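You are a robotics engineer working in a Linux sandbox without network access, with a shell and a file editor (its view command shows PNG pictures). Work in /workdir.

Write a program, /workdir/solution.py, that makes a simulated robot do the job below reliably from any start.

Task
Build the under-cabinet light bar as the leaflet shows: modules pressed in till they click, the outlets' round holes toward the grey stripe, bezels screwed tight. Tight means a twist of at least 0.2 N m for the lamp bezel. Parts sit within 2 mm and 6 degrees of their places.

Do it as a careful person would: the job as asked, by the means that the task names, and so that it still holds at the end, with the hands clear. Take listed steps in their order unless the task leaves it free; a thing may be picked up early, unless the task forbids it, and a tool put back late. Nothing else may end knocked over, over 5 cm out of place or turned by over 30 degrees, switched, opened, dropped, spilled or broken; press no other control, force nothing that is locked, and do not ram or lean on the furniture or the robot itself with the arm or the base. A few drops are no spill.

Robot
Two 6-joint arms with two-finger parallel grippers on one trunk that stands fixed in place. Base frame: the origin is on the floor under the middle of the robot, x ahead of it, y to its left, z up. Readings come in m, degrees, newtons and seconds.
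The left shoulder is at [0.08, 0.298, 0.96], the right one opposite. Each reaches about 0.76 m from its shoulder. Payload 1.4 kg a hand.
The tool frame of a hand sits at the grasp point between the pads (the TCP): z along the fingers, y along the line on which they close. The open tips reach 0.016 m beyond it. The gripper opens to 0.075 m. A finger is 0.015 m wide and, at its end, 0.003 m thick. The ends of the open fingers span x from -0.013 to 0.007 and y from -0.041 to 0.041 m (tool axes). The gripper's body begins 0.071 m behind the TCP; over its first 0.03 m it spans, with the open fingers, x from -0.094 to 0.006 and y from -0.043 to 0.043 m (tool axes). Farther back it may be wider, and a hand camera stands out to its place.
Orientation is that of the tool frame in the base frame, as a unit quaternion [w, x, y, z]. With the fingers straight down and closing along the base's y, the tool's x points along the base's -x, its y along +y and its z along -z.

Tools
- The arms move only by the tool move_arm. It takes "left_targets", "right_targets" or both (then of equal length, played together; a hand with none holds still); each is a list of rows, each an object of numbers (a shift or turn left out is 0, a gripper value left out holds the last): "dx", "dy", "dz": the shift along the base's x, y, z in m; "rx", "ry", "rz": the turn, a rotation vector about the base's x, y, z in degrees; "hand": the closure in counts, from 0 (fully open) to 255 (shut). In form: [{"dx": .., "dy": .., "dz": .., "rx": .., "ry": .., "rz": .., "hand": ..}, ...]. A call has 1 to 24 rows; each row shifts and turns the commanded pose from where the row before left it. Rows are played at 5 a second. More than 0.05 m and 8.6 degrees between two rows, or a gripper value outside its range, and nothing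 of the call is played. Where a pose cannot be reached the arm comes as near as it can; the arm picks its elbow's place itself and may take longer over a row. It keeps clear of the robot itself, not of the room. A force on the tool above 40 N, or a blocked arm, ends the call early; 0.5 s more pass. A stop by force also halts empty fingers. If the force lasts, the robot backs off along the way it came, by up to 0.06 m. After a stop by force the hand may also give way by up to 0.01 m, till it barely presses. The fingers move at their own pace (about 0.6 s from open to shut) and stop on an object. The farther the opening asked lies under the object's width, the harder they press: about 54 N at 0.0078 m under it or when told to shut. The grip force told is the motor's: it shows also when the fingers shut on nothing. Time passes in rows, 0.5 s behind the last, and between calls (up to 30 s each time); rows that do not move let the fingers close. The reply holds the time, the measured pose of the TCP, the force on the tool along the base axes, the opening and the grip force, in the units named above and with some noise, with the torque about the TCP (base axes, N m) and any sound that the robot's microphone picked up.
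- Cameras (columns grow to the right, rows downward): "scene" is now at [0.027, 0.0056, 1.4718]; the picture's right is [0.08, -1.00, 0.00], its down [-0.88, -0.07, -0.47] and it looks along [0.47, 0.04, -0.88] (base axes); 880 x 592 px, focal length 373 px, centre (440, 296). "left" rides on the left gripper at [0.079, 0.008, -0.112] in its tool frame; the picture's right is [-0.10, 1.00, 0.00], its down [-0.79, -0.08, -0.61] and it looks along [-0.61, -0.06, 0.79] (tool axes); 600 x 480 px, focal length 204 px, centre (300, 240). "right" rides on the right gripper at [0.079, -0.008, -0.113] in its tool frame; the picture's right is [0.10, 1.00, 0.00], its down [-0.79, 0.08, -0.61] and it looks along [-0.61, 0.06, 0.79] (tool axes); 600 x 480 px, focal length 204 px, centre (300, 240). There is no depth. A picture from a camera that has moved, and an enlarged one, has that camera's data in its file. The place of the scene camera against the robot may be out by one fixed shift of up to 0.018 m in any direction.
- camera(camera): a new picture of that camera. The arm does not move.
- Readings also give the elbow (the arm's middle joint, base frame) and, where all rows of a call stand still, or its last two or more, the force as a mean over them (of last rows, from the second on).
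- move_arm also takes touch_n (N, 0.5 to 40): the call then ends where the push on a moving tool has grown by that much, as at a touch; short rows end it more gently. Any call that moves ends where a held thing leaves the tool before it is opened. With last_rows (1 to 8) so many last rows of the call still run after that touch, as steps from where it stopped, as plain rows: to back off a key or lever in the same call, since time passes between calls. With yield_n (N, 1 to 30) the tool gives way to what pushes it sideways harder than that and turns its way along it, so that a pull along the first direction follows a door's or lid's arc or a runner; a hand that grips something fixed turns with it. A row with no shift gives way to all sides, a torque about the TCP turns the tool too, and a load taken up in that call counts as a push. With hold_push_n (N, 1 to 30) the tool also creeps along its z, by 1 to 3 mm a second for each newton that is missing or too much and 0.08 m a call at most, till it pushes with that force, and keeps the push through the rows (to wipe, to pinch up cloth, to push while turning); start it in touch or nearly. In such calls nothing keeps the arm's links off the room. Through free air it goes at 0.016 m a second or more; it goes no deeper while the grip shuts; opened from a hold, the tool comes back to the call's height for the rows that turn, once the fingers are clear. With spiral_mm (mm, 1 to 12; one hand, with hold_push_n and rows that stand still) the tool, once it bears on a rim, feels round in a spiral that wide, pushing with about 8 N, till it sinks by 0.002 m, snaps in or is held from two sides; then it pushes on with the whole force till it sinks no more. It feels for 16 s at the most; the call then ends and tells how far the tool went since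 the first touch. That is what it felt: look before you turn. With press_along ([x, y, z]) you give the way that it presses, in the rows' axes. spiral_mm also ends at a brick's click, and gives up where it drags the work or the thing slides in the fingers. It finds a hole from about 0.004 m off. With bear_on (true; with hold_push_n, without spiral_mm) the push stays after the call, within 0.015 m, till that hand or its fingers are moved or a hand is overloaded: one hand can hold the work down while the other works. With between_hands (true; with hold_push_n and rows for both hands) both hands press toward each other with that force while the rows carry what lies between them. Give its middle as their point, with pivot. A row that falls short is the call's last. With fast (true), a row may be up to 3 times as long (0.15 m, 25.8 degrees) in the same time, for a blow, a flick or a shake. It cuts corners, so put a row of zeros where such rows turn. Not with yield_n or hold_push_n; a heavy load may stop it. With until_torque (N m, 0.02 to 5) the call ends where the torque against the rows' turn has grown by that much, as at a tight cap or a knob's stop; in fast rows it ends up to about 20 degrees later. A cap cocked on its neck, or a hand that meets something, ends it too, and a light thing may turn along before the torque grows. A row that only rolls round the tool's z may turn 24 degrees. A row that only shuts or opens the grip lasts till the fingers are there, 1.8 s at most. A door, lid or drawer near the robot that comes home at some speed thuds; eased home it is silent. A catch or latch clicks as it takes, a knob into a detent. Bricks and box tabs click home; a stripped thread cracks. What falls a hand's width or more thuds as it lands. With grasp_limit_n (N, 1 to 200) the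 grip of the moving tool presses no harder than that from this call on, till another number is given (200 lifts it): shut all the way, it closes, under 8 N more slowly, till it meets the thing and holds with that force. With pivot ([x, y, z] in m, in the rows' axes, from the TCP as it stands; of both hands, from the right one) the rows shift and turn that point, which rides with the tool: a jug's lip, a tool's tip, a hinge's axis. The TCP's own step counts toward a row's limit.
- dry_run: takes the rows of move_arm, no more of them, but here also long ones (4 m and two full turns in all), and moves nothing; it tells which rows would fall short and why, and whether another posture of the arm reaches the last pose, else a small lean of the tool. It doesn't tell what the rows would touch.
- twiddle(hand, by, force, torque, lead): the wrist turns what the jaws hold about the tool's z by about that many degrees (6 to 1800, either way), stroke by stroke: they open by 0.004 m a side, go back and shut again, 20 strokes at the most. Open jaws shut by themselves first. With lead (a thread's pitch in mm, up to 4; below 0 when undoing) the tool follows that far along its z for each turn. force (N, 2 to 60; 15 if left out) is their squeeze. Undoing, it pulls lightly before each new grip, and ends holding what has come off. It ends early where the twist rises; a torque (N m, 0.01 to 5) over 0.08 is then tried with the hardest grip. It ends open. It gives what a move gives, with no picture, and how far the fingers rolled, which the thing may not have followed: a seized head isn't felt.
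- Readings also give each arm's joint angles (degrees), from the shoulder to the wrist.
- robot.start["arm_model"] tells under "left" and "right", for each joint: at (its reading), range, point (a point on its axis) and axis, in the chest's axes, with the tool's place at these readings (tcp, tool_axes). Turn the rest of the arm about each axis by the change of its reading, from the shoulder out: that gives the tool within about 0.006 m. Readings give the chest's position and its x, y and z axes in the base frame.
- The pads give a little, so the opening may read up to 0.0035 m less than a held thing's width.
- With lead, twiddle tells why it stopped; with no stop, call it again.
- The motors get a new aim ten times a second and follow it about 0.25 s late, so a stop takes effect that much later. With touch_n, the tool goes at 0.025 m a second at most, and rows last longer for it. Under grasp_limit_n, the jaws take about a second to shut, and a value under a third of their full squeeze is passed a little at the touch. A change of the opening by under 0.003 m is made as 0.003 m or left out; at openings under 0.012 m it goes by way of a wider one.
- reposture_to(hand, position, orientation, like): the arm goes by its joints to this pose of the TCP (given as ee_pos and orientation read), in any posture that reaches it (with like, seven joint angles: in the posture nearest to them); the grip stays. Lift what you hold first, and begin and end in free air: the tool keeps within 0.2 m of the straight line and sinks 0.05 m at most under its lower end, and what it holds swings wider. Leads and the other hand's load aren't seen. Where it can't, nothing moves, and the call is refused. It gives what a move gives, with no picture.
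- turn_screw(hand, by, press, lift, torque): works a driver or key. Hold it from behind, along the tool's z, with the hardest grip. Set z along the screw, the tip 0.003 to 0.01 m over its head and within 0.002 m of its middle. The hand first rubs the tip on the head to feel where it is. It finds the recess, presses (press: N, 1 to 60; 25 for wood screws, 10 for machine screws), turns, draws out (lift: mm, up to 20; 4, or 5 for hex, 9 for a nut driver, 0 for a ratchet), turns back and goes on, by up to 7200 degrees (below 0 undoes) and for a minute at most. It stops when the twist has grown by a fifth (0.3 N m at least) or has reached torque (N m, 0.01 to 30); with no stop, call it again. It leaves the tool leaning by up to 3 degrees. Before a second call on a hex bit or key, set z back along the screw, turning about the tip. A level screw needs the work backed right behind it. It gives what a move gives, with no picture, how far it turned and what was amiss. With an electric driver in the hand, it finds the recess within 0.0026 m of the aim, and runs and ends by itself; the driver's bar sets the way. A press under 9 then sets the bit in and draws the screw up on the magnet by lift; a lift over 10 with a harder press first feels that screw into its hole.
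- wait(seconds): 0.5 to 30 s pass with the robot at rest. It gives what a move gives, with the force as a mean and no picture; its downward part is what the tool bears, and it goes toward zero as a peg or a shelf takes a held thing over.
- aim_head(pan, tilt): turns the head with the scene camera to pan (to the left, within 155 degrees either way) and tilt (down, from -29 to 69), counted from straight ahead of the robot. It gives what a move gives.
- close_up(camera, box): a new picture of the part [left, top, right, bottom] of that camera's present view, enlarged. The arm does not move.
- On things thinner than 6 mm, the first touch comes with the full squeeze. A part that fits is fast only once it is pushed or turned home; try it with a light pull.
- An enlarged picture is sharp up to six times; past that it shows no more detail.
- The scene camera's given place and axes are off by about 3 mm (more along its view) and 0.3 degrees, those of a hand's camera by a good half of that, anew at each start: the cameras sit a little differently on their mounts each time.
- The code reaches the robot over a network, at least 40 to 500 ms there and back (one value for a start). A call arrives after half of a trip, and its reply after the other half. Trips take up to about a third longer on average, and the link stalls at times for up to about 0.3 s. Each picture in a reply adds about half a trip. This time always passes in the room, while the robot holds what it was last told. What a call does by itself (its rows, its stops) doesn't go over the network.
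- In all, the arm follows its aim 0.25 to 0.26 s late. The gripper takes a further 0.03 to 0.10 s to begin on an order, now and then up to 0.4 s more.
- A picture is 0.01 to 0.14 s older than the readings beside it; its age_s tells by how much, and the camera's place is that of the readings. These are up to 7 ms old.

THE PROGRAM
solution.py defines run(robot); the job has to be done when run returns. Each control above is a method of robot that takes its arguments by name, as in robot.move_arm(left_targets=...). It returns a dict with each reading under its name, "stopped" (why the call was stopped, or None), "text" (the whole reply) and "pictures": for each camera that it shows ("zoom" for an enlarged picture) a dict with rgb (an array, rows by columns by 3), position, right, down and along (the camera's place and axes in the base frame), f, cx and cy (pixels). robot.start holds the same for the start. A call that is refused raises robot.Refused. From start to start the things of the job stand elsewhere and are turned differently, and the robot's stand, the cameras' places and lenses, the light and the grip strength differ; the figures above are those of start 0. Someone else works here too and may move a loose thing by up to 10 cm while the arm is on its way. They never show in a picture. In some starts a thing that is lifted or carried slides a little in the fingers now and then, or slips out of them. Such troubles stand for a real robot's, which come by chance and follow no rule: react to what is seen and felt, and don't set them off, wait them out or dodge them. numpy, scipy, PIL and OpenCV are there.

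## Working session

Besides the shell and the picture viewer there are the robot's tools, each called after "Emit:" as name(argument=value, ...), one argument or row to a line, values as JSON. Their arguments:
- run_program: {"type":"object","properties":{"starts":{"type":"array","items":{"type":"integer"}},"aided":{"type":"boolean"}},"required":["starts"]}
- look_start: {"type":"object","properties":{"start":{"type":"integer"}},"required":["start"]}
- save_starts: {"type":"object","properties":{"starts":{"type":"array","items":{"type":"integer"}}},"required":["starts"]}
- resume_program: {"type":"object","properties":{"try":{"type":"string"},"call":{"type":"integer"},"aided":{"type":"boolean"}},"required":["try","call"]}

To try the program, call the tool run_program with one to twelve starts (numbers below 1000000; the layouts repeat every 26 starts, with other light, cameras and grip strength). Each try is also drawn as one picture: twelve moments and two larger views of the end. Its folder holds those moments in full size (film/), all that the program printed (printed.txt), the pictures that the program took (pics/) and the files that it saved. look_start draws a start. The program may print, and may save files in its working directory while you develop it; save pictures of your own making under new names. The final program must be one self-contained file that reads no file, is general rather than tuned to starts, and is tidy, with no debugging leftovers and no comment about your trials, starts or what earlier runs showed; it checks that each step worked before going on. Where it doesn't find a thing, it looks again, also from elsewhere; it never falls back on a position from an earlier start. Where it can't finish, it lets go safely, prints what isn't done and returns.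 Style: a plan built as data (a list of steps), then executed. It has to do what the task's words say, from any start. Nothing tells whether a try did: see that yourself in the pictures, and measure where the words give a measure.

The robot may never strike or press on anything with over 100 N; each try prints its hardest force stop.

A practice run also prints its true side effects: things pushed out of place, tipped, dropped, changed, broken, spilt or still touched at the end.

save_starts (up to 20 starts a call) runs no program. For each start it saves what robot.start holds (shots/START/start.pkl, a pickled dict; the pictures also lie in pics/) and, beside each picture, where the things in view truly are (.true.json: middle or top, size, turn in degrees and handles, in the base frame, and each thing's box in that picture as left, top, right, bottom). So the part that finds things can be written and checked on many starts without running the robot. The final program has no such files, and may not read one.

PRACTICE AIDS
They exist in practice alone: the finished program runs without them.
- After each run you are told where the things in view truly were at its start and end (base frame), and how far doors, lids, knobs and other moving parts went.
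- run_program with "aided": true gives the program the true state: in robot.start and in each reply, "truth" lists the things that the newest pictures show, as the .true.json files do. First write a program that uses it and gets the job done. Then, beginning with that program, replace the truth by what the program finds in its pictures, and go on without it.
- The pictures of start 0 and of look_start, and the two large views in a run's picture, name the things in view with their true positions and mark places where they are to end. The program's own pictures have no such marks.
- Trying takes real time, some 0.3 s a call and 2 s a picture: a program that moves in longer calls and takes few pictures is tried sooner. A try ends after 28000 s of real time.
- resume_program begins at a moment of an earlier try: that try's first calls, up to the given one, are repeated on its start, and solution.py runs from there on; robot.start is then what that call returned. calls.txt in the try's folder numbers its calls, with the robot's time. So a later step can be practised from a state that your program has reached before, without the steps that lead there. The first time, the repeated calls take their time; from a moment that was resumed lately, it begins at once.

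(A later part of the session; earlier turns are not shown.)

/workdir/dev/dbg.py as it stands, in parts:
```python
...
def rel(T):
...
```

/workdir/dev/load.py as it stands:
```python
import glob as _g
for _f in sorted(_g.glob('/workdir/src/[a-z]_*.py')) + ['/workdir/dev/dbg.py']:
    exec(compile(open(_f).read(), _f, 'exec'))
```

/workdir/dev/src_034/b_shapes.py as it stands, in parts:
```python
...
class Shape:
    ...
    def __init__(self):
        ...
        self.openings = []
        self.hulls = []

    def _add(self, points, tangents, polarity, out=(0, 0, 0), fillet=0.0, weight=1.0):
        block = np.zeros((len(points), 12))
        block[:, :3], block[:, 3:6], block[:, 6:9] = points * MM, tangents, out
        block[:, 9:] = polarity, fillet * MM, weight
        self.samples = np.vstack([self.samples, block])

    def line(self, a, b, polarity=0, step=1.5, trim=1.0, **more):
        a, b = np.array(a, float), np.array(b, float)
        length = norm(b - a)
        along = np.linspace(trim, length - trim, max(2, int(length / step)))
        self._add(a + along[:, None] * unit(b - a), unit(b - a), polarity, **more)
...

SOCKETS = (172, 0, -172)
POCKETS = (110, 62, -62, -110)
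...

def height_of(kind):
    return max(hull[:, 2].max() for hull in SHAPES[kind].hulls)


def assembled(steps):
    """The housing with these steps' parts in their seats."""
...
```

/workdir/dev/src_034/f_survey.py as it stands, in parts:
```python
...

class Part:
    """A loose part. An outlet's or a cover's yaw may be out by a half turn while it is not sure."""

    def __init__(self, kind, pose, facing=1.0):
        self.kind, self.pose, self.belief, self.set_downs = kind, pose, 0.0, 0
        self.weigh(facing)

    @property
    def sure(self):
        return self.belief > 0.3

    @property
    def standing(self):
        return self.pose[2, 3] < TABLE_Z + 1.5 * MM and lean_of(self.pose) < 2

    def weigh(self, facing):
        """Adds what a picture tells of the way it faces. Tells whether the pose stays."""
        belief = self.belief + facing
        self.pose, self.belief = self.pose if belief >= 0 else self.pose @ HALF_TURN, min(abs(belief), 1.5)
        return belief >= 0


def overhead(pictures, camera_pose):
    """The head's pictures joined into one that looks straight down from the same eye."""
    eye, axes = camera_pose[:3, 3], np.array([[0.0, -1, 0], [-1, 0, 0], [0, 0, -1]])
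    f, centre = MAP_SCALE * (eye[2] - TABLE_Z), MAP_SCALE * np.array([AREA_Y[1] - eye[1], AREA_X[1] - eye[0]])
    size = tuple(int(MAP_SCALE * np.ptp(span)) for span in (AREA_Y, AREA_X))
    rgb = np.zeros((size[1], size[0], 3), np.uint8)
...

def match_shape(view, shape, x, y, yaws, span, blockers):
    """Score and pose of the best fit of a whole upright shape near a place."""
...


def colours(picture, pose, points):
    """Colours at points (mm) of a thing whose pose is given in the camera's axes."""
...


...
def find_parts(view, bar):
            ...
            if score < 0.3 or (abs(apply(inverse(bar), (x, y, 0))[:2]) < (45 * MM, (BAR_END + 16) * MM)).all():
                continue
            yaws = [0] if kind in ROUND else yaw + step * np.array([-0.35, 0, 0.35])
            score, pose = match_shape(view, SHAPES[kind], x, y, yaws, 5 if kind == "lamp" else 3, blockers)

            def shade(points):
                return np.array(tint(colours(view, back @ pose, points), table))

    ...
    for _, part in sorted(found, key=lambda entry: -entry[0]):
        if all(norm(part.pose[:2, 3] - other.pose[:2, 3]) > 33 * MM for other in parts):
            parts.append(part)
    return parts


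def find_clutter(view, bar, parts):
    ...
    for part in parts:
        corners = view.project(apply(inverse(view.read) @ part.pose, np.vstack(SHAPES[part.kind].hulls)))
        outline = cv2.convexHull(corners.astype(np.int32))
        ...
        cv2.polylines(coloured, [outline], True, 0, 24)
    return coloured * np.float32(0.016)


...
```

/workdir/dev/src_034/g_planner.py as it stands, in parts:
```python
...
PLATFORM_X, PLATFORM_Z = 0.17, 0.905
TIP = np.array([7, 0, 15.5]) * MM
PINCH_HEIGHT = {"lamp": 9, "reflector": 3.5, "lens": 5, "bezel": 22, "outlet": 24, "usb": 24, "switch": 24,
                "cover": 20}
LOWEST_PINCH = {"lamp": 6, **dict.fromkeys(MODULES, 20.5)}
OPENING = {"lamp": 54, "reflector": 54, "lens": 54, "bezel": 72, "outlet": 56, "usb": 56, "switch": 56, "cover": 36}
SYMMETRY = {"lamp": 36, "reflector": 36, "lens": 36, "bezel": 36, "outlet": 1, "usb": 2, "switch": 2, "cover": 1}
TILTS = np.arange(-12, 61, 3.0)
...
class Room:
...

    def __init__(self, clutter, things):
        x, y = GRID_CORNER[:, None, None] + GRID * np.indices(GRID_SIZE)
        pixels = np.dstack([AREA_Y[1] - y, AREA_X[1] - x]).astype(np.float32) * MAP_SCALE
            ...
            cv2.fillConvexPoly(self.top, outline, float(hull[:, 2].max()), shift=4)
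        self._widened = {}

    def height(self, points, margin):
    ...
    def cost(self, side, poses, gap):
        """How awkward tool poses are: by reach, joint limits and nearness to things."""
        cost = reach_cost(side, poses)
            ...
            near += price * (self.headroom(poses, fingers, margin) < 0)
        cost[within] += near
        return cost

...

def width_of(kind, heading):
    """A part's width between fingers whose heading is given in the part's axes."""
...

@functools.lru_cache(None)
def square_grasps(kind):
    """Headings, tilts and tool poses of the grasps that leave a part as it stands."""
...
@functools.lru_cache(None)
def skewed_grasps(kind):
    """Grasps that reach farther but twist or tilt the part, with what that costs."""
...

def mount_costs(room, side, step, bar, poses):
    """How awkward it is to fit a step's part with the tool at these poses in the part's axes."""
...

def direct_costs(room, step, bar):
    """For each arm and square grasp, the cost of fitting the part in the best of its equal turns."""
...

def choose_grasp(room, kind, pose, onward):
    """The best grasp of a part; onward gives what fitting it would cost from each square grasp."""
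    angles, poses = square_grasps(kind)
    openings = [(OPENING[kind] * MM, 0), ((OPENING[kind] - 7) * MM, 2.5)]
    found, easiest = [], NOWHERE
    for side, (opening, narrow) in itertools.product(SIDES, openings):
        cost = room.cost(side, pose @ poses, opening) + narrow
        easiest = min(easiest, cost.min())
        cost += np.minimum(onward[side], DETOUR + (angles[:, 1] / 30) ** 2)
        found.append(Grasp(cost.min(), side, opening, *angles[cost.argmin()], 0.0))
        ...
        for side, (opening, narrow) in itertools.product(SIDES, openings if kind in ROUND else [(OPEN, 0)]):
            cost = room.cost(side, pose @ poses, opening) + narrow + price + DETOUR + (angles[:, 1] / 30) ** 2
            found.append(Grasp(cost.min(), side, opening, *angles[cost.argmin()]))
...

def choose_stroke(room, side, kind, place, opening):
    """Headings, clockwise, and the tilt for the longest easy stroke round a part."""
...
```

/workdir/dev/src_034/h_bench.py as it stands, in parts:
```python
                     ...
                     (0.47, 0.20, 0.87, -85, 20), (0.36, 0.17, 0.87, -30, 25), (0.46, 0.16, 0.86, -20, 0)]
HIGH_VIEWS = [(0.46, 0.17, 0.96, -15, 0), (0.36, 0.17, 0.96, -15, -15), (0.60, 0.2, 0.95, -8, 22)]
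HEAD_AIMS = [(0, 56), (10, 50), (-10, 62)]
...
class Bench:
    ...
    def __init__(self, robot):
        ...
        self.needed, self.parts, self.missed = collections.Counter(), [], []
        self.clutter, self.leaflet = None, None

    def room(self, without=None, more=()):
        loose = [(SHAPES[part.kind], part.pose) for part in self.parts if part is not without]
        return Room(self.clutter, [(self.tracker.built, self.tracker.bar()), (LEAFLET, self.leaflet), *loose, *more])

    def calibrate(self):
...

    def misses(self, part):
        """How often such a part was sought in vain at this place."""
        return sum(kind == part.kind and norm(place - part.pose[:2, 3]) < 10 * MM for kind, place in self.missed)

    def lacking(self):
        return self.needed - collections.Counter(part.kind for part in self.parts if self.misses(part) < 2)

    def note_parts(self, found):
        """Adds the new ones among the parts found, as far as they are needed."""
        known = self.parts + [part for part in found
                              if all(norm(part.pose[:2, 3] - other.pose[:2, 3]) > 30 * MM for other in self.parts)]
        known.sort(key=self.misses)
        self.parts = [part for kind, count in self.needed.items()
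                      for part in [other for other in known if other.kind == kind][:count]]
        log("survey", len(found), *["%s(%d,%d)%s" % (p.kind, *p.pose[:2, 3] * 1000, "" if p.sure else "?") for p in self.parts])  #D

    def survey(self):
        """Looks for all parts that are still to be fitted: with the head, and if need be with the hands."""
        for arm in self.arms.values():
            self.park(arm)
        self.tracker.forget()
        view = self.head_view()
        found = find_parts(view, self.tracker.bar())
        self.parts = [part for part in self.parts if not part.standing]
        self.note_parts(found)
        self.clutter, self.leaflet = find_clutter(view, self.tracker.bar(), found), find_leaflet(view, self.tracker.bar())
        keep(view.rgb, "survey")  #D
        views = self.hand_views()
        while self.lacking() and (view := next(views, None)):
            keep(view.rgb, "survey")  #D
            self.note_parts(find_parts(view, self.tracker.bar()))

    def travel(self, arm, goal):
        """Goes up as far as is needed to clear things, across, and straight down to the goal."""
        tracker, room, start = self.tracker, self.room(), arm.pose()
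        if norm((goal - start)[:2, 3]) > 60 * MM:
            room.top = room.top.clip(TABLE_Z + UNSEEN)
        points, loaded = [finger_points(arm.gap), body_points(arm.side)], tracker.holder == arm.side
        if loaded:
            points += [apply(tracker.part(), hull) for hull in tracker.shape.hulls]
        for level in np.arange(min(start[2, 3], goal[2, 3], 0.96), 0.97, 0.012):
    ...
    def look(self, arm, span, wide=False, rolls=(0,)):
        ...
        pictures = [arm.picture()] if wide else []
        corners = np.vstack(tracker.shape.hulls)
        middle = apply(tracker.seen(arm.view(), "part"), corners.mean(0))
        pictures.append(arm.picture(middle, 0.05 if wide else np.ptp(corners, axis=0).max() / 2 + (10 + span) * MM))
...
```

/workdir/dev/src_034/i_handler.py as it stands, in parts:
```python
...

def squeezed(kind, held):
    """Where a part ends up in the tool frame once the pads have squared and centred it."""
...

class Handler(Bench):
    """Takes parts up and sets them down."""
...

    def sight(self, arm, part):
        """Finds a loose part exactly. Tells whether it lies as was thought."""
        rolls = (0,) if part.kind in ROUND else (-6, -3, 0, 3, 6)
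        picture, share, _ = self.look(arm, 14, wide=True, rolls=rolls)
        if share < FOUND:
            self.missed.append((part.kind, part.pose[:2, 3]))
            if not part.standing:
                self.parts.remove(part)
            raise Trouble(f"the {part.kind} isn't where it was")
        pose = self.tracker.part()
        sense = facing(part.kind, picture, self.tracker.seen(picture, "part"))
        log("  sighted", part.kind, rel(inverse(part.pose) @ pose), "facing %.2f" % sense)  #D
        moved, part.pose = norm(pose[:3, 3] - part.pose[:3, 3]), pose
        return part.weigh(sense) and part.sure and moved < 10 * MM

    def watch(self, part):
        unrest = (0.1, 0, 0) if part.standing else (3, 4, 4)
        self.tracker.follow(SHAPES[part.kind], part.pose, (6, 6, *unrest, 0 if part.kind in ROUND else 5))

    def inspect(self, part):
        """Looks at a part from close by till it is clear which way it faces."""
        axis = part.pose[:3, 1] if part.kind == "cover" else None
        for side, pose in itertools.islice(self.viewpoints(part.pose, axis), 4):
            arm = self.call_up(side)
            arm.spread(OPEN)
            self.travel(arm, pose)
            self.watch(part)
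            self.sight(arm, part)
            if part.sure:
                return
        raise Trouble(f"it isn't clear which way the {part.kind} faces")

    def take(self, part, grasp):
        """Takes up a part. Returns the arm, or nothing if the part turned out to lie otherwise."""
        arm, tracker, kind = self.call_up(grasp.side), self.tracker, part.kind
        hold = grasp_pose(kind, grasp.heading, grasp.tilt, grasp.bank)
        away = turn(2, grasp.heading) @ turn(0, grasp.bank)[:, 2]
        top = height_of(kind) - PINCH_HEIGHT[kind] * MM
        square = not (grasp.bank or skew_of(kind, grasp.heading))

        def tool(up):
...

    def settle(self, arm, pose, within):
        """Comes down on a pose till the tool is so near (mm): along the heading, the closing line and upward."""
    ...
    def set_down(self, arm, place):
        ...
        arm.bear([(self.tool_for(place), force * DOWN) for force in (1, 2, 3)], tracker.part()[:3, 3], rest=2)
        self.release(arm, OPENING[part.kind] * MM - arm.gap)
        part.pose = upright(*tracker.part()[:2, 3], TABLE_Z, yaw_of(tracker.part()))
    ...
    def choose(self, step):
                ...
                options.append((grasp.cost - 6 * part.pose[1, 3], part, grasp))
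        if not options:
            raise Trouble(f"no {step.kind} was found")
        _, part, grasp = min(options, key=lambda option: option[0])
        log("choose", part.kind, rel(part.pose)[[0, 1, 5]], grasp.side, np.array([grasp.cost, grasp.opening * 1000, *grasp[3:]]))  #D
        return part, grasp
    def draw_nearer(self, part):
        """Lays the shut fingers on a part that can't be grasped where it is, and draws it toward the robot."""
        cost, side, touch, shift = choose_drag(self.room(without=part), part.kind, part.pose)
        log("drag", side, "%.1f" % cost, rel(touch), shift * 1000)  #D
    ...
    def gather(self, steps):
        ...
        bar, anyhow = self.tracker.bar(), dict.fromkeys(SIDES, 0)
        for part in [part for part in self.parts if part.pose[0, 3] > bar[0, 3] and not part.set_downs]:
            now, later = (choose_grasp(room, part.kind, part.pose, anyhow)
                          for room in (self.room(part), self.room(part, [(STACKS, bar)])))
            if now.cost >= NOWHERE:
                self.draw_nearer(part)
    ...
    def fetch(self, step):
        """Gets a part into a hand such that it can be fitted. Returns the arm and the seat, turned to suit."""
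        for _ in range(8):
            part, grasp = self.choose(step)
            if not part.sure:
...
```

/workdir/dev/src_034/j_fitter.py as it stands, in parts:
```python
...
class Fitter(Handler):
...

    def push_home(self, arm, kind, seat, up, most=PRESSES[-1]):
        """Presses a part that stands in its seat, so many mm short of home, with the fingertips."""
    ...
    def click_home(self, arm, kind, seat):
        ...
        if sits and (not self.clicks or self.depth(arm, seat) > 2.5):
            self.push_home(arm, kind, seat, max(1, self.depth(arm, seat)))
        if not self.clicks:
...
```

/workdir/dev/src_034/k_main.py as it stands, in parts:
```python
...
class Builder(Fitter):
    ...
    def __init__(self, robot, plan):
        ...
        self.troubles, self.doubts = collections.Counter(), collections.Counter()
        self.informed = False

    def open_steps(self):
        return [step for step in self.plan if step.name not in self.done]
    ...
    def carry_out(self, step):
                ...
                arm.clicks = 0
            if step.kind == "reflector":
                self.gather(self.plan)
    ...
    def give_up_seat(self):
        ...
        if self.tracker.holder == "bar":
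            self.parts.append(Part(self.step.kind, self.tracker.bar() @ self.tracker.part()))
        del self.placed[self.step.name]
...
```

```bash
cd /workdir && cat > /tmp/e1.py <<'EOF'
import sys; sys.path.insert(0,'/workdir/dev')
from sub import sub, between
# ---- shapes
sub('b_shapes.py', '''        self.hulls = []

    def _add''', '''        self.hulls = []
        self.rest = np.eye(4)

    @property
    def corners(self):
        return np.vstack(self.hulls)

    @property
    def middle(self):
        return (self.corners.min(0) + self.corners.max(0)) / 2

    def _add''')
sub('b_shapes.py', '''SOCKETS = (172, 0, -172)''', '''class Fallen(Shape):
    """A part as it lies after a fall: the origin is under the pinch, x points to the side that comes up next."""

    def __init__(self, own, up, next_up, pinch):
        super().__init__()
        across = unit(np.cross(up, next_up))
        axes = unit(np.array([np.cross(across, up), across, up]))
        rest = frame(-axes @ pinch * MM, axes)
        self.own, self.rest = own, raised(rest, -apply(rest, own.corners)[:, 2].min())
        self.pinch = max(apply(self.rest, np.array(pinch) * MM)[2], 12 * MM)
        for corners in own.hulls:
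            self.solid(apply(self.rest, corners) / MM)

    def edges(self, eye):
        edges = self.own.edges(apply(inverse(self.rest), eye))
        edges[:, :3], edges[:, 3:6] = apply(self.rest, edges[:, :3]), edges[:, 3:6] @ self.rest[:3, :3].T
        return edges


SOCKETS = (172, 0, -172)''')
between('b_shapes.py', 'def height_of(kind):', 'def assembled', '''def with_underside(kind):
    """A part's shape with what shows only when it isn't upright."""
    shape = copy.deepcopy(SHAPES[kind])
    shape.openings = []
    shape.samples[:, 11] = np.minimum(shape.samples[:, 11], 1)
    if kind == "lens":
        shape.cone(15.9, 0, 15.9, 4)
    if kind in ROUND:
        shape.circle({"lamp": 19.4, "reflector": 9.1, "lens": 15.9, "bezel": 24.6}[kind], 0, rise=-1)
    return shape


# A fallen part is turned by an angle, and so tips into the next way to lie, till it is upright.
Fall = collections.namedtuple("Fall", "kind then angle")
FALLS = {}


def add_fall(kind, way, up, pinch, then=None, angle=75):
    form, then = f"{kind} {way}", f"{kind} {then}" if then else kind
    FALLS[form], SHAPES[form] = Fall(kind, then, angle), Fallen(with_underside(kind), up, SHAPES[then].rest[2, :3], pinch)


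def add_falls():
    for kind in MODULES:
        add_fall(kind, "on its side", (0, 0.988, 0.156), (0, 0, 21))
        add_fall(kind, "on end", (0.985, 0, 0.174), (0, 0, 21))
        add_fall(kind, "upside down", (0, 0, -1), (0, 0, 19), "on its side")
    for kind, low, high in (("lamp", 4, 14), ("reflector", 0, 13), ("lens", 0, 13), ("bezel", 18, 24)):
        add_fall(kind, "on its side", (1, 0, 0), (0, 0, high))
        add_fall(kind, "upside down", (0, 0, -1), (0, 0, low), "on its side", 84)
    add_fall("lamp", "leaning", (0.375, 0, -0.927), (0, 0, 4), "on its side", 66)
    add_fall("cover", "on end", (1, 0, 0), (24, 0, 17), angle=80)
    add_fall("cover", "on its other end", (-1, 0, 0), (-24, 0, 17), angle=80)
    for way, up in (("on its back", (0, -1, 0)), ("on its face", (0, 1, 0)), ("upside down", (0, 0, -1))):
        add_fall("cover", way, up, (24, 0, 15), "on end", 90)


add_falls()


def height_of(form):
    return SHAPES[form].corners[:, 2].max()


''')
# ---- survey
between('f_survey.py', 'class Part:', '    def weigh', '''class Part:
    """A loose part. Its form is its kind when it is upright, else the way in which it has fallen.

    It is checked once that form is certain. An outlet's or a cover's yaw may be out by a half turn till it is sure.
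    """

    def __init__(self, form, pose, facing=1.0, checked=False):
        self.kind = FALLS[form].kind if form in FALLS else form
        self.form, self.pose, self.checked, self.belief, self.set_downs = form, pose, checked, 0.0, 0
        self.weigh(facing)

    @property
    def sure(self):
        return self.checked and self.belief > 0.3

    @property
    def standing(self):
        return self.form == self.kind and self.pose[2, 3] < TABLE_Z + 1.5 * MM and lean_of(self.pose) < 2

    @property
    def middle(self):
        return apply(self.pose, SHAPES[self.form].middle)

    def near(self, other, distance):
        return norm((self.middle - other.middle)[:2]) < distance

''')
between('f_survey.py', 'def match_shape(', 'def colours', '''def match_shape(view, shape, x, y, yaws, span, blockers, step=1):
    """Score and pose of the best fit of a whole shape that lies on the table with its middle near a place."""
    back, origin = inverse(view.read), frame(shape.middle * (-1, -1, 0))
    steps = np.arange(-span, span + 0.1, step) * MM
    shifts = np.array([(a, b, 0) for a in steps for b in steps])
    best = (0.0, None)
    for yaw in yaws:
        pose = upright(x, y, TABLE_Z, yaw) @ origin
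        edges = visible_edges(view, shape, back @ pose, blockers)
        if len(edges) > 40:
            scores = shift_scores(view, edges, shifts @ back[:3, :3].T)
            if scores.max() > best[0]:
                best = (float(scores.max()), shifted(pose, shifts[scores.argmax()]))
    return best


def match_forms(view, kind, x, y, span, blockers):
    """Score and best fit for each way in which such a part can lie near a place."""
    for form in [kind] + [name for name, fall in FALLS.items() if fall.kind == kind]:
        shape = SHAPES[form]
        even = kind in ROUND and abs(shape.rest[2, 2]) > 0.99
        _, pose = match_shape(view, shape, x, y, [180] if even else np.arange(0, 360, 7.5), span, blockers, 1.5)
        if pose is not None:
            yaws = [180] if even else yaw_of(pose) + np.arange(-6, 7, 2)
            score, pose = match_shape(view, shape, *apply(pose, shape.middle)[:2], yaws, 2, blockers, 0.5)
            yield score, Part(form, pose, 0)


''')
sub('f_survey.py', '''        if all(norm(part.pose[:2, 3] - other.pose[:2, 3]) > 33 * MM for other in parts):
            parts.append(part)
    return parts
''', '''        if not any(part.near(other, 33 * MM) for other in parts):
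            parts.append(part)
    return parts


def blank(image, view, shape, pose, border):
    """Wipes a thing's outline, and so many pixels round it, off an image that matches the view."""
    outline = cv2.convexHull(view.project(apply(inverse(view.read) @ pose, shape.corners)).astype(np.int32))
    cv2.fillConvexPoly(image, outline, 0)
    cv2.polylines(image, [outline], True, 0, 2 * border)


def find_strays(view, kind, things, expected):
    """Parts of a kind, lying in any way, that would account for edges off the known things; the likeliest first."""
    busy = np.hypot(view.field()[..., 0], view.field()[..., 1]) ** 2
    for shape, pose in things:
        blank(busy, view, shape, pose, 5)
    busy = cv2.GaussianBlur(busy, (0, 0), 20)
    eye, back, found = view.read[:3, 3], inverse(view.read), []
    blockers = [(shape, back @ pose, 1 * MM) for shape, pose in things[:1]]
    rows, columns = np.indices(busy.shape) - view.centre[::-1, None, None]
    x, y = eye[:2, None, None] - np.array([rows, columns]) * (eye[2] - TABLE_Z - 12 * MM) / view.f
    nearness = 1 / (1 + ((x - expected[0]) ** 2 + (y - expected[1]) ** 2) / 0.4 ** 2)
    for spot in map(tuple, peaks(busy * nearness ** 3, 8, 31)):
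        options = [(score * nearness[spot], part) for score, part in match_forms(view, kind, x[spot], y[spot], 15, blockers)]
        log("  stray?", "%d %d busy %.3f" % (x[spot] * 1000, y[spot] * 1000, busy[spot]), *["%s %.2f" % (p.form[len(kind):], s / nearness[spot]) for s, p in options])  #D
        found += sorted(options, key=lambda option: option[0])[-1:]
    return [part for score, part in sorted(found, key=lambda option: -option[0]) if score > 0.3]
''')
between('f_survey.py', '''        corners = view.project(apply(inverse(view.read) @ part.pose''', '    return coloured *', '''        blank(coloured, view, SHAPES[part.form], part.pose, 12)
''')
# ---- planner
sub('g_planner.py', 'TIP = np.array([7, 0, 15.5]) * MM\n', 'TIP, PAD = np.array([7, 0, 15.5]) * MM, np.array([0.5, 0, 9]) * MM\n')
sub('g_planner.py', '''                "cover": 20}
''', '''                "cover": 20, **{form: SHAPES[form].pinch / MM - 9 for form in FALLS}}
''')
sub('g_planner.py', '''"switch": 56, "cover": 36}
''', '''"switch": 56, "cover": 36,
           **{form: min(72, np.ptp(SHAPES[form].corners[:, 1]) / MM + 20) for form in FALLS}}
ONE_WAY = ("cover", *FALLS)
''')
sub('g_planner.py', 'def __init__(self, clutter, things):\n', 'def __init__(self, clutter, things, shunned=()):\n')
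sub('g_planner.py', '        self._widened = {}\n', '        self.shunned, self._widened = shunned, {}\n')
sub('g_planner.py', '''"""How awkward tool poses are: by reach, joint limits and nearness to things."""''', '''"""How awkward tool poses are: by reach, joint limits, nearness to things, and earlier trouble there."""''')
sub('g_planner.py', '''        cost[within] += near
''', '''        for pose in self.shunned:
            alike = np.einsum("nij,ij->n", poses[:, :3, :3], pose[:3, :3]) > 1 + 2 * math.cos(15 * DEG)
            near += 2 * (alike & (abs(poses[:, :3, 3] - pose[:3, 3]) < (0.03, 0.03, 0.08)).all(1))
        cost[within] += near
''')
between('g_planner.py', 'def width_of(', '@functools.lru_cache(None)\ndef skewed', '''def width_of(form, heading):
    """A part's width between fingers whose heading is given in the part's axes."""
    return np.ptp(SHAPES[form].corners[:, int(abs(wrap(heading, 180)) < 45 or form in ONE_WAY)]) - 1.4 * MM * ("bezel" in form)


def skew_of(form, heading):
    """By how much the fingers are turned against a part's faces."""
    return 0 * heading if form in ROUND else wrap(heading, 180 if form in ONE_WAY else 90)


def grasp_pose(form, heading, tilt, bank=0.0):
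    """The tool's pose in a part's axes."""
    rotation = attitude(heading, tilt, bank)
    if form in FALLS:
        return frame((0, 0, SHAPES[form].pinch) - rotation @ PAD, rotation)
    short = 7 * np.clip(1 - tilt / 45, 0.1, 1)
    height = PINCH_HEIGHT[form] + (0.3 * max(0, tilt - 35) if form == "bezel" else 0)
    return frame(turn(2, heading) @ (-short * MM, 0, height * MM) - rotation @ TIP, rotation)


@functools.lru_cache(None)
def square_grasps(form):
    """Headings, tilts and tool poses of the grasps that leave a part as it stands."""
    step = 10 if form in ROUND else 180 if form in ONE_WAY else 90
    tilts = np.arange(-48, 61, 2.0) if form in FALLS else TILTS
    angles = np.array(list(itertools.product(np.arange(0.0, 360, step), tilts)))
    return angles, np.array([grasp_pose(form, *pair) for pair in angles])


''')
s=open('/workdir/src/g_planner.py').read()
import re
def rename(s,a,b):
    i=s.index(a); j=s.index(b,i); return s[:i]+re.sub(r'(?<!\.)\bkind\b','form',s[i:j])+s[j:]
s=rename(s,'def skewed_grasps','def mount_costs'); s=rename(s,'def choose_grasp','def choose_stroke')
s=s.replace('np.vstack(SHAPES[form].hulls)','SHAPES[form].corners')
open('/workdir/src/g_planner.py','w').write(s)
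between('g_planner.py', 'def direct_costs(', 'def choose_grasp', '''def turn_costs(room, side, form, bar, poses):
    """For tool poses in a fallen part's axes, the cost and the place of the best way to set it down turned."""
    shape, tipping = SHAPES[form], frame(rotation=turn(1, -FALLS[form].angle))
    corners = apply(tipping, shape.corners)
    landing = shifted(tipping, -np.r_[apply(tipping, shape.middle)[:2], corners[:, 2].min()])
    places = np.array([upright(x, y, TABLE_Z, yaw) @ landing
                       for x, y, _ in room.open_spots(bar, 8) for yaw in range(0, 360, 15)]).reshape(-1, 4, 4)
    costs = np.full((len(places), len(poses)), NOWHERE)
    for k in np.flatnonzero((landing @ poses)[:, 2, 2] < -0.4):
        costs[:, k] = room.cost(side, places @ poses[k], OPENING[form] * MM)
    for margin, price in ((6, NOWHERE), (20, 2)):
        costs += price * (room.headroom(places, shape.corners, margin) < -1 * MM)[:, None]
    return costs, places


def onward_costs(room, step, form, bar):
    """For each arm and square grasp, the cost of turning a fallen part, or of fitting an upright one."""
    _, poses = square_grasps(form)
    if form in FALLS:
        return {side: turn_costs(room, side, form, bar, poses)[0].min(0, initial=NOWHERE) for side in SIDES}
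    folds = SYMMETRY[form]
    return {side: np.tile(mount_costs(room, side, step, bar, poses).reshape(folds, -1).min(0), folds)
            for side in SIDES}


''')
sub('g_planner.py', '''"""For tool poses in a fallen part's axes, the cost and the place of the best way to set it down turned."""''', '''"""Places to set a fallen part down turned, with their costs for each tool pose in the part's axes."""''')
sub('g_planner.py', '''what fitting it would cost from each square grasp."""''', '''what would follow each square grasp, if not a detour."""''')
sub('g_planner.py', '    found, easiest = [], NOWHERE\n', '    found, easiest, detour = [], NOWHERE, DETOUR * (3 if form in FALLS else 1)\n')
sub('g_planner.py', 'np.minimum(onward[side], DETOUR + (angles', 'np.minimum(onward[side], detour + (angles')
sub('g_planner.py', 'narrow + price + DETOUR + (angles', 'narrow + price + detour + (angles')
# ---- bench
sub('h_bench.py', 'HIGH_VIEWS = [(0.46, 0.17, 0.96, -15, 0), (0.36, 0.17, 0.96, -15, -15), (0.60, 0.2, 0.95, -8, 22)]', 'HIGH_VIEWS = [(0.42, 0.2, 0.9, -15, 0), (0.52, 0.2, 0.95, -15, 18)]')
sub('h_bench.py', '''        self.clutter, self.leaflet = None, None

    def room(self, without=None, more=()):
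        loose = [(SHAPES[part.kind], part.pose) for part in self.parts if part is not without]
        return Room(self.clutter, [(self.tracker.built, self.tracker.bar()), (LEAFLET, self.leaflet), *loose, *more])
''', '''        self.clutter, self.leaflet, self.mishaps = None, None, []

    def things(self, without=None):
        loose = [(SHAPES[part.form], part.pose) for part in self.parts if part is not without]
        return [(self.tracker.built, self.tracker.bar()), (LEAFLET, self.leaflet), *loose]

    def room(self, without=None, more=()):
        return Room(self.clutter, [*self.things(without), *more], self.mishaps)
''')
between('h_bench.py', '    def misses(self', '    def travel(', '''    def misses(self, part):
        """How often such a part was sought in vain at this place."""
        return sum(other.kind == part.kind and other.near(part, 12 * MM) for other in self.missed)

    def lacking(self):
        return self.needed - collections.Counter(part.kind for part in self.parts if self.misses(part) < 2)

    def note_parts(self, found):
        """Adds the new ones among the parts found, as far as they are needed."""
        known = self.parts + [part for part in found if not any(part.near(other, 28 * MM) for other in self.parts)]
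        known.sort(key=lambda part: (self.misses(part), not part.checked))
        self.parts = [part for kind, count in self.needed.items()
                      for part in [other for other in known if other.kind == kind][:count]]
        log("survey", len(found), *["%s(%d,%d)%s" % (p.form, *p.pose[:2, 3] * 1000, "" if p.sure else "?" if p.checked else "!") for p in self.parts])  #D

    def note_strays(self, view):
        """Seeks what is still lacking as having fallen, near where the last trouble was."""
        self.parts = [part for part in self.parts if self.misses(part) < 2]
        for kind in self.lacking():
            strays = find_strays(view, kind, self.things(), (self.mishaps or [self.tracker.bar()])[-1][:2, 3])
            self.note_parts([part for part in strays if self.misses(part) < 2][:1])

    def survey(self):
        """Looks for all parts that are still to be fitted: with the head, and if need be with the hands."""
        for arm in self.arms.values():
            self.park(arm)
        self.tracker.forget()
        view = self.head_view()
        bar = self.tracker.bar()
        found = find_parts(view, bar)
        for part in found:
            part.checked = self.clutter is None or any(old.checked and old.near(part, 6 * MM) for old in self.parts)
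        self.parts, self.leaflet = [part for part in self.parts if not part.standing], find_leaflet(view, bar)
        self.note_parts(found)
        self.note_strays(view)
        self.clutter = find_clutter(view, bar, found + self.parts)
        keep(view.rgb, "survey")  #D
        views = self.hand_views()
        while self.lacking() and (view := next(views, None)):
            keep(view.rgb, "survey")  #D
            self.note_parts(find_parts(view, self.tracker.bar()))
            self.note_strays(view)

''')
sub('h_bench.py', '''        corners = np.vstack(tracker.shape.hulls)
''', '''        corners = tracker.shape.corners
''')
# ---- handler
between('i_handler.py', 'def squeezed(', 'class Handler', '''def squeezed(form, held):
    """Where a part ends up in the tool frame once the pads have squared and centred it."""
    closing = held[1, :3] * (1, 1, 0)
    if form not in ROUND:
        closing[0 if form in ONE_WAY else abs(closing[:2]).argmin()] = 0
    swing = np.cross(held[:3, :3] @ unit(closing), (0, 1, 0))
    rotation = rot(unit(swing) * math.asin(min(1.0, norm(swing)))) @ held[:3, :3]
    pinch = np.array([0, 0, PINCH_HEIGHT[form] + 4]) * MM
    return frame(apply(held, pinch) * (1, 0, 1) - rotation @ pinch, rotation)


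''')
between('i_handler.py', '    def sight(', '    def settle(', '''    def sight(self, arm, part):
        """Finds a loose part exactly. Tells whether it lies as was thought."""
        rolls = (0,) if part.form in ROUND else (-6, -3, 0, 3, 6)
        picture, share, _ = self.look(arm, 14, wide=True, rolls=rolls)
        if share < FOUND:
            self.missed.append(part)
            if part.standing:
                part.checked = False
            else:
                self.parts.remove(part)
            raise Trouble(f"the {part.kind} isn't where it was")
        pose = self.tracker.part()
        sense = facing(part.form, picture, self.tracker.seen(picture, "part"))
        log("  sighted", part.form, rel(inverse(part.pose) @ pose), "facing %.2f" % sense)  #D
        moved, part.pose = norm(pose[:3, 3] - part.pose[:3, 3]), pose
        return part.weigh(sense) and part.sure and moved < 10 * MM

    def watch(self, part):
        unrest = (0.1, 0, 0) if part.standing else (1, 1.5, 1.5) if part.form in FALLS else (3, 4, 4)
        self.tracker.follow(SHAPES[part.form], part.pose, (6, 6, *unrest, 0 if part.form in ROUND else 5))

    def examine(self, arm, part):
        """Tries all the ways in which a part can lie. It is checked once that bears out what was thought."""
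        tracker, options = self.tracker, []
        tracker.forget()
        tracker.fit([arm.picture()], "bar", 8, least=0.7)
        picture = arm.picture(apply(inverse(tracker.camera(arm.view())), part.middle), 0.07)
        view = overhead([picture], tracker.camera(picture))
        blockers = [(tracker.built, inverse(view.read) @ tracker.bar(), 1 * MM)]
        stash(self, part, picture)  #D
        for _, guess in [(0, part), *match_forms(view, part.kind, *part.middle[:2], 24, blockers)]:
            probe = tracker.twin()
            probe.follow(SHAPES[guess.form], guess.pose, (2, 2, 0.3, 1, 1, 4))
            share = probe.fit([picture], "part", 4, least=FOUND)
            merit = (share - 0.3) * math.sqrt(probe.edges(picture, "part")[:, 7].sum())
            log("  examine", guess.form, rel(guess.pose)[[0, 1, 5]], "%.2f %.2f %.1f" % (_, share, merit))  #D
            options.append((merit * (1.1 if guess is part else 1), guess.form, probe.part()))
        _, form, pose = max(options, key=lambda option: option[0])
        part.checked, part.belief = form == part.form, 0.0
        part.form, part.pose = form, upright(*pose[:2, 3], TABLE_Z, yaw_of(pose))

    def inspect(self, part):
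        """Looks at a part from close by till it is clear how it lies and which way it faces."""
        axis = part.pose[:3, 1] if part.form == "cover" else None
        for side, pose in itertools.islice(self.viewpoints(part.pose, axis), 5):
            arm = self.call_up(side)
            arm.spread(OPEN)
            self.travel(arm, pose)
            if not part.checked:
                self.examine(arm, part)
            self.watch(part)
            self.sight(arm, part)
            if part.sure:
                return
        raise Trouble(f"it isn't clear how the {part.kind} lies")

    def take(self, part, grasp):
        """Takes up a part. Returns the arm, or nothing if the part turned out to lie otherwise."""
        arm, tracker, form = self.call_up(grasp.side), self.tracker, part.form
        hold = grasp_pose(form, grasp.heading, grasp.tilt, grasp.bank)
        away = turn(2, grasp.heading) @ turn(0, grasp.bank)[:, 2]
        top = height_of(form) - PINCH_HEIGHT[form] * MM
        square = not (grasp.bank or skew_of(form, grasp.heading))

        def tool(up):
            return tracker.part() @ shifted(hold, up * away)

        self.watch(part)
        arm.spread(grasp.opening)
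        self.travel(arm, tool(top + 22 * MM))
        if not self.sight(arm, part):
            return None
        self.settle(arm, tool(top + 6 * MM), (4, 2.5, 5))
        arm.go(tool(0), 5 * MM)
        self.look(arm, 3)
        self.settle(arm, tool(0), (3, 3.5, 1.7))
        if not square:
            arm.shut(6)
        arm.shut(GRIP.get(part.kind, FULL_GRIP))
        log("  shut", "%.1f" % (arm.gap * 1000))  #D
        if not -4.5 * MM < arm.gap - width_of(form, grasp.heading) < 2 * MM:
            part.checked = False
            raise Trouble(f"the fingers didn't get hold of the {part.kind}")
        spread = (1.5, 1.5, 1.5, 1.5, 1.5, 1.5) if square else (6, 4, 4, 4, 8, 4)
        tracker.follow(SHAPES[form], squeezed(form, inverse(arm.pose()) @ tracker.part()), spread, arm.side)
        self.parts.remove(part)
        self.held, self.held_gap = part, arm.gap
        arm.rise(25 * MM)
        self.check_hold(arm, 4 if square else 12)
        return arm

''')
between('i_handler.py', '        self.release(arm, OPENING[part.kind]', '        if not options:', '''        self.release(arm, OPENING[part.form] * MM - arm.gap)
        pose = tracker.part()
        log("  set down", rel(inverse(place) @ pose))  #D
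        if lean_of(place) > 45:
            then = FALLS[part.form].then
            pose = pose @ SHAPES[part.form].rest @ inverse(SHAPES[then].rest)
            part.form, part.checked = then, False
        part.pose = upright(*pose[:2, 3], TABLE_Z, yaw_of(pose))
        self.parts.append(part)
        arm.rise(TABLE_Z + height_of(part.form) + 31 * MM - arm.pose()[2, 3])

    def put_by(self, arm, step):
        """Sets the held part down where it can be taken up well; a fallen one turned, if this hold allows it."""
        room, bar, form, held = self.room(), self.tracker.bar(), self.held.form, self.tracker.part()
        if form in FALLS:
            costs, places = turn_costs(room, arm.side, form, bar, inverse(held)[None])
            log("  turn cost %.1f" % costs.min(initial=NOWHERE))  #D
            if costs.min(initial=NOWHERE) < NOWHERE:
                return self.set_down(arm, places[costs.argmin()])
        cost, place = choose_spot(room, bar, arm.side, form, held, onward_costs(room, step, form, bar))
        if cost >= NOWHERE:
            raise Trouble(f"there is no room to set the {step.kind} down")
        return self.set_down(arm, place)

    def choose(self, step):
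        """The part that suits a step best, and the grasp for it."""
        bar, options = self.tracker.bar(), []
        for part in self.parts:
            if part.kind == step.kind:
                room = self.room(without=part)
                grasp = choose_grasp(room, part.form, part.pose, onward_costs(room, step, part.form, bar))
                options.append((grasp.cost - 6 * part.pose[1, 3], part, grasp))
''')
sub('i_handler.py', 'log("choose", part.kind,', 'log("choose", part.form,')
sub('i_handler.py', 'choose_drag(self.room(without=part), part.kind, part.pose)', 'choose_drag(self.room(without=part), part.form, part.pose)')
between('i_handler.py', '        for part in [part for part in self.parts if part.pose[0, 3] > bar', '            if now.cost >= NOWHERE', '''        for part in [part for part in self.parts if part.pose[0, 3] > bar[0, 3] and part.form in (*LOOSE, "bezel")]:
            now, later = (choose_grasp(room, part.form, part.pose, anyhow)
                          for room in (self.room(part), self.room(part, [(STACKS, bar)])))
            if later.cost > now.cost + 2.5 and not part.sure:
                self.inspect(part)
                return self.gather(steps)
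''')
sub('i_handler.py', '        for _ in range(8):\n            part, grasp', '        for _ in range(16):\n            part, grasp')
sub('i_handler.py', '''                continue
            folds = SYMMETRY''', '''                continue
            if part.form in FALLS:
                self.put_by(arm, step)
                continue
            folds = SYMMETRY''')
# ---- fitter, main
sub('j_fitter.py', 'self.push_home(arm, kind, seat, max(1, self.depth(arm, seat)))', 'self.push_home(arm, kind, seat, max(1, self.depth(arm, seat)), 22 if self.clicks else PRESSES[-1])')
sub('j_fitter.py', 'def push_home(self, arm, kind, seat, up, most=PRESSES[-1]):', 'def push_home(self, arm, kind, seat, up, most):')
sub('k_main.py', 'if step.kind == "reflector":', 'if step.kind in ("lamp", "reflector"):')
sub('k_main.py', '''                self.informed = False
                self.troubles''', '''                self.informed = False
                self.mishaps.append(self.arm.pose())
                self.troubles''')
sub('k_main.py', 'Part(self.step.kind, self.tracker.bar() @ self.tracker.part())', 'Part(self.step.kind, self.tracker.bar() @ self.tracker.part(), checked=True)')
EOF
python /tmp/e1.py && cat >> dev/dbg.py <<'EOF'
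def stash(cell, part, picture):
    tr = cell.tracker
    with open('exam_%04d.pkl' % _dev['robot'].n, 'wb') as f:
        pickle.dump(dict(state=tr.state, cov=tr.cov, mounts=tr.mounts, done=[s.name for s in cell.done_steps()], form=part.form, pose=part.pose, camera=picture.camera, hand=picture.hand,
                         data=dict(rgb=picture.rgb, f=picture.f, cx=picture.centre[0], cy=picture.centre[1], position=picture.read[:3, 3], right=picture.read[:3, 0], down=picture.read[:3, 1], along=picture.read[:3, 2])), f)
EOF
python - <<'EOF'
exec(open('/workdir/dev/load.py').read())
for f,v in FALLS.items(): print(f, v, 'pinch %.1f h %.1f w %.1f open %.0f'%(SHAPES[f].pinch*1e3, height_of(f)*1e3, width_of(f,0)*1e3, OPENING[f]), SHAPES[f].middle*1e3)
for k in 'lamp reflector lens bezel outlet cover'.split(): print(k, width_of(k,0), width_of(k,90), width_of(k,40), SHAPES[k].middle*1e3)
EOF
```

```text
outlet on its side Fall(kind='outlet', then='outlet', angle=75) pinch 17.3 h 36.3 w 42.1 open 62 [-4.   0.  18.1]
outlet on end Fall(kind='outlet', then='outlet', angle=75) pinch 20.7 h 43.3 w 35.0 open 55 [-3.9  0.  21.7]
outlet upside down Fall(kind='outlet', then='outlet on its side', angle=75) pinch 13.0 h 30.6 w 42.1 open 62 [ 0.   0.  15.3]
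usb on its side Fall(kind='usb', then='usb', angle=75) pinch 17.3 h 36.3 w 42.1 open 62 [-4.   0.  18.1]
usb on end Fall(kind='usb', then='usb', angle=75) pinch 20.7 h 43.3 w 35.0 open 55 [-3.9  0.  21.7]
usb upside down Fall(kind='usb', then='usb on its side', angle=75) pinch 13.0 h 30.6 w 42.1 open 62 [ 0.   0.  15.3]
switch on its side Fall(kind='switch', then='switch', angle=75) pinch 17.3 h 36.3 w 42.1 open 62 [-3.2  0.  18.1]
switch on end Fall(kind='switch', then='switch', angle=75) pinch 20.7 h 43.3 w 35.0 open 55 [-3.1  0.  21.7]
switch upside down Fall(kind='switch', then='switch on its side', angle=75) pinch 16.0 h 33.6 w 42.1 open 62 [ 0.   0.  16.8]
lamp on its side Fall(kind='lamp', then='lamp', angle=75) pinch 19.4 h 38.8 w 38.8 open 59 [-3.7  0.  19.4]
lamp upside down Fall(kind='lamp', then='lamp on its side', angle=84) pinch 16.6 h 20.6 w 38.8 open 59 [ 0.   0.  10.3]
reflector on its side Fall(kind='reflector', then='reflector', angle=75) pinch 19.2 h 38.5 w 38.5 open 58 [-7.5  0.  19.2]
reflector upside down Fall(kind='reflector', then='reflector on its side', angle=84) pinch 12.0 h 10.9 w 38.5 open 58 [0.  0.  5.4]
lens on its side Fall(kind='lens', then='lens', angle=75) pinch 19.3 h 38.6 w 38.6 open 59 [-8.   0.  19.3]
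lens upside down Fall(kind='lens', then='lens on its side', angle=84) pinch 12.0 h 10.0 w 38.6 open 59 [0. 0. 5.]
bezel on its side Fall(kind='bezel', then='bezel', angle=75) pinch 28.7 h 57.4 w 56.0 open 72 [-5.3  0.  28.7]
bezel upside down Fall(kind='bezel', then='bezel on its side', angle=84) pinch 19.3 h 37.3 w 56.0 open 72 [ 0.   0.  18.6]
lamp leaning Fall(kind='lamp', then='lamp on its side', angle=66) pinch 18.1 h 29.1 w 38.8 open 59 [ 1.4  0.  14.5]
cover on end Fall(kind='cover', then='cover', angle=80) pinch 64.0 h 80.1 w 15.5 open 35 [-1.9  0.  40. ]
cover on its other end Fall(kind='cover', then='cover', angle=80) pinch 64.0 h 80.1 w 15.5 open 35 [-1.9  0.  40. ]
cover on its back Fall(kind='cover', then='cover on end', angle=90) pinch 12.0 h 15.5 w 29.7 open 50 [-24.    0.    7.7]
cover on its face Fall(kind='cover', then='cover on end', angle=90) pinch 12.0 h 15.5 w 29.7 open 50 [-24.   -0.    7.7]
cover upside down Fall(kind='cover', then='cover on end', angle=90) pinch 14.9 h 29.7 w 15.5 open 35 [-24.    0.   14.8]
lamp 0.0388 0.0388 0.0388 [ 0.   0.  10.3]
reflector 0.0385 0.0385 0.0385 [0.  0.  5.5]
lens 0.0386 0.0386 0.0386 [0. 0. 7.]
bezel 0.056 0.056 0.056 [ 0.   0.  18.6]
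outlet 0.035 0.042100000000000005 0.035 [ 0.   0.  16.7]
cover 0.0155 0.0155 0.0155 [ 0.  0. 15.]
```

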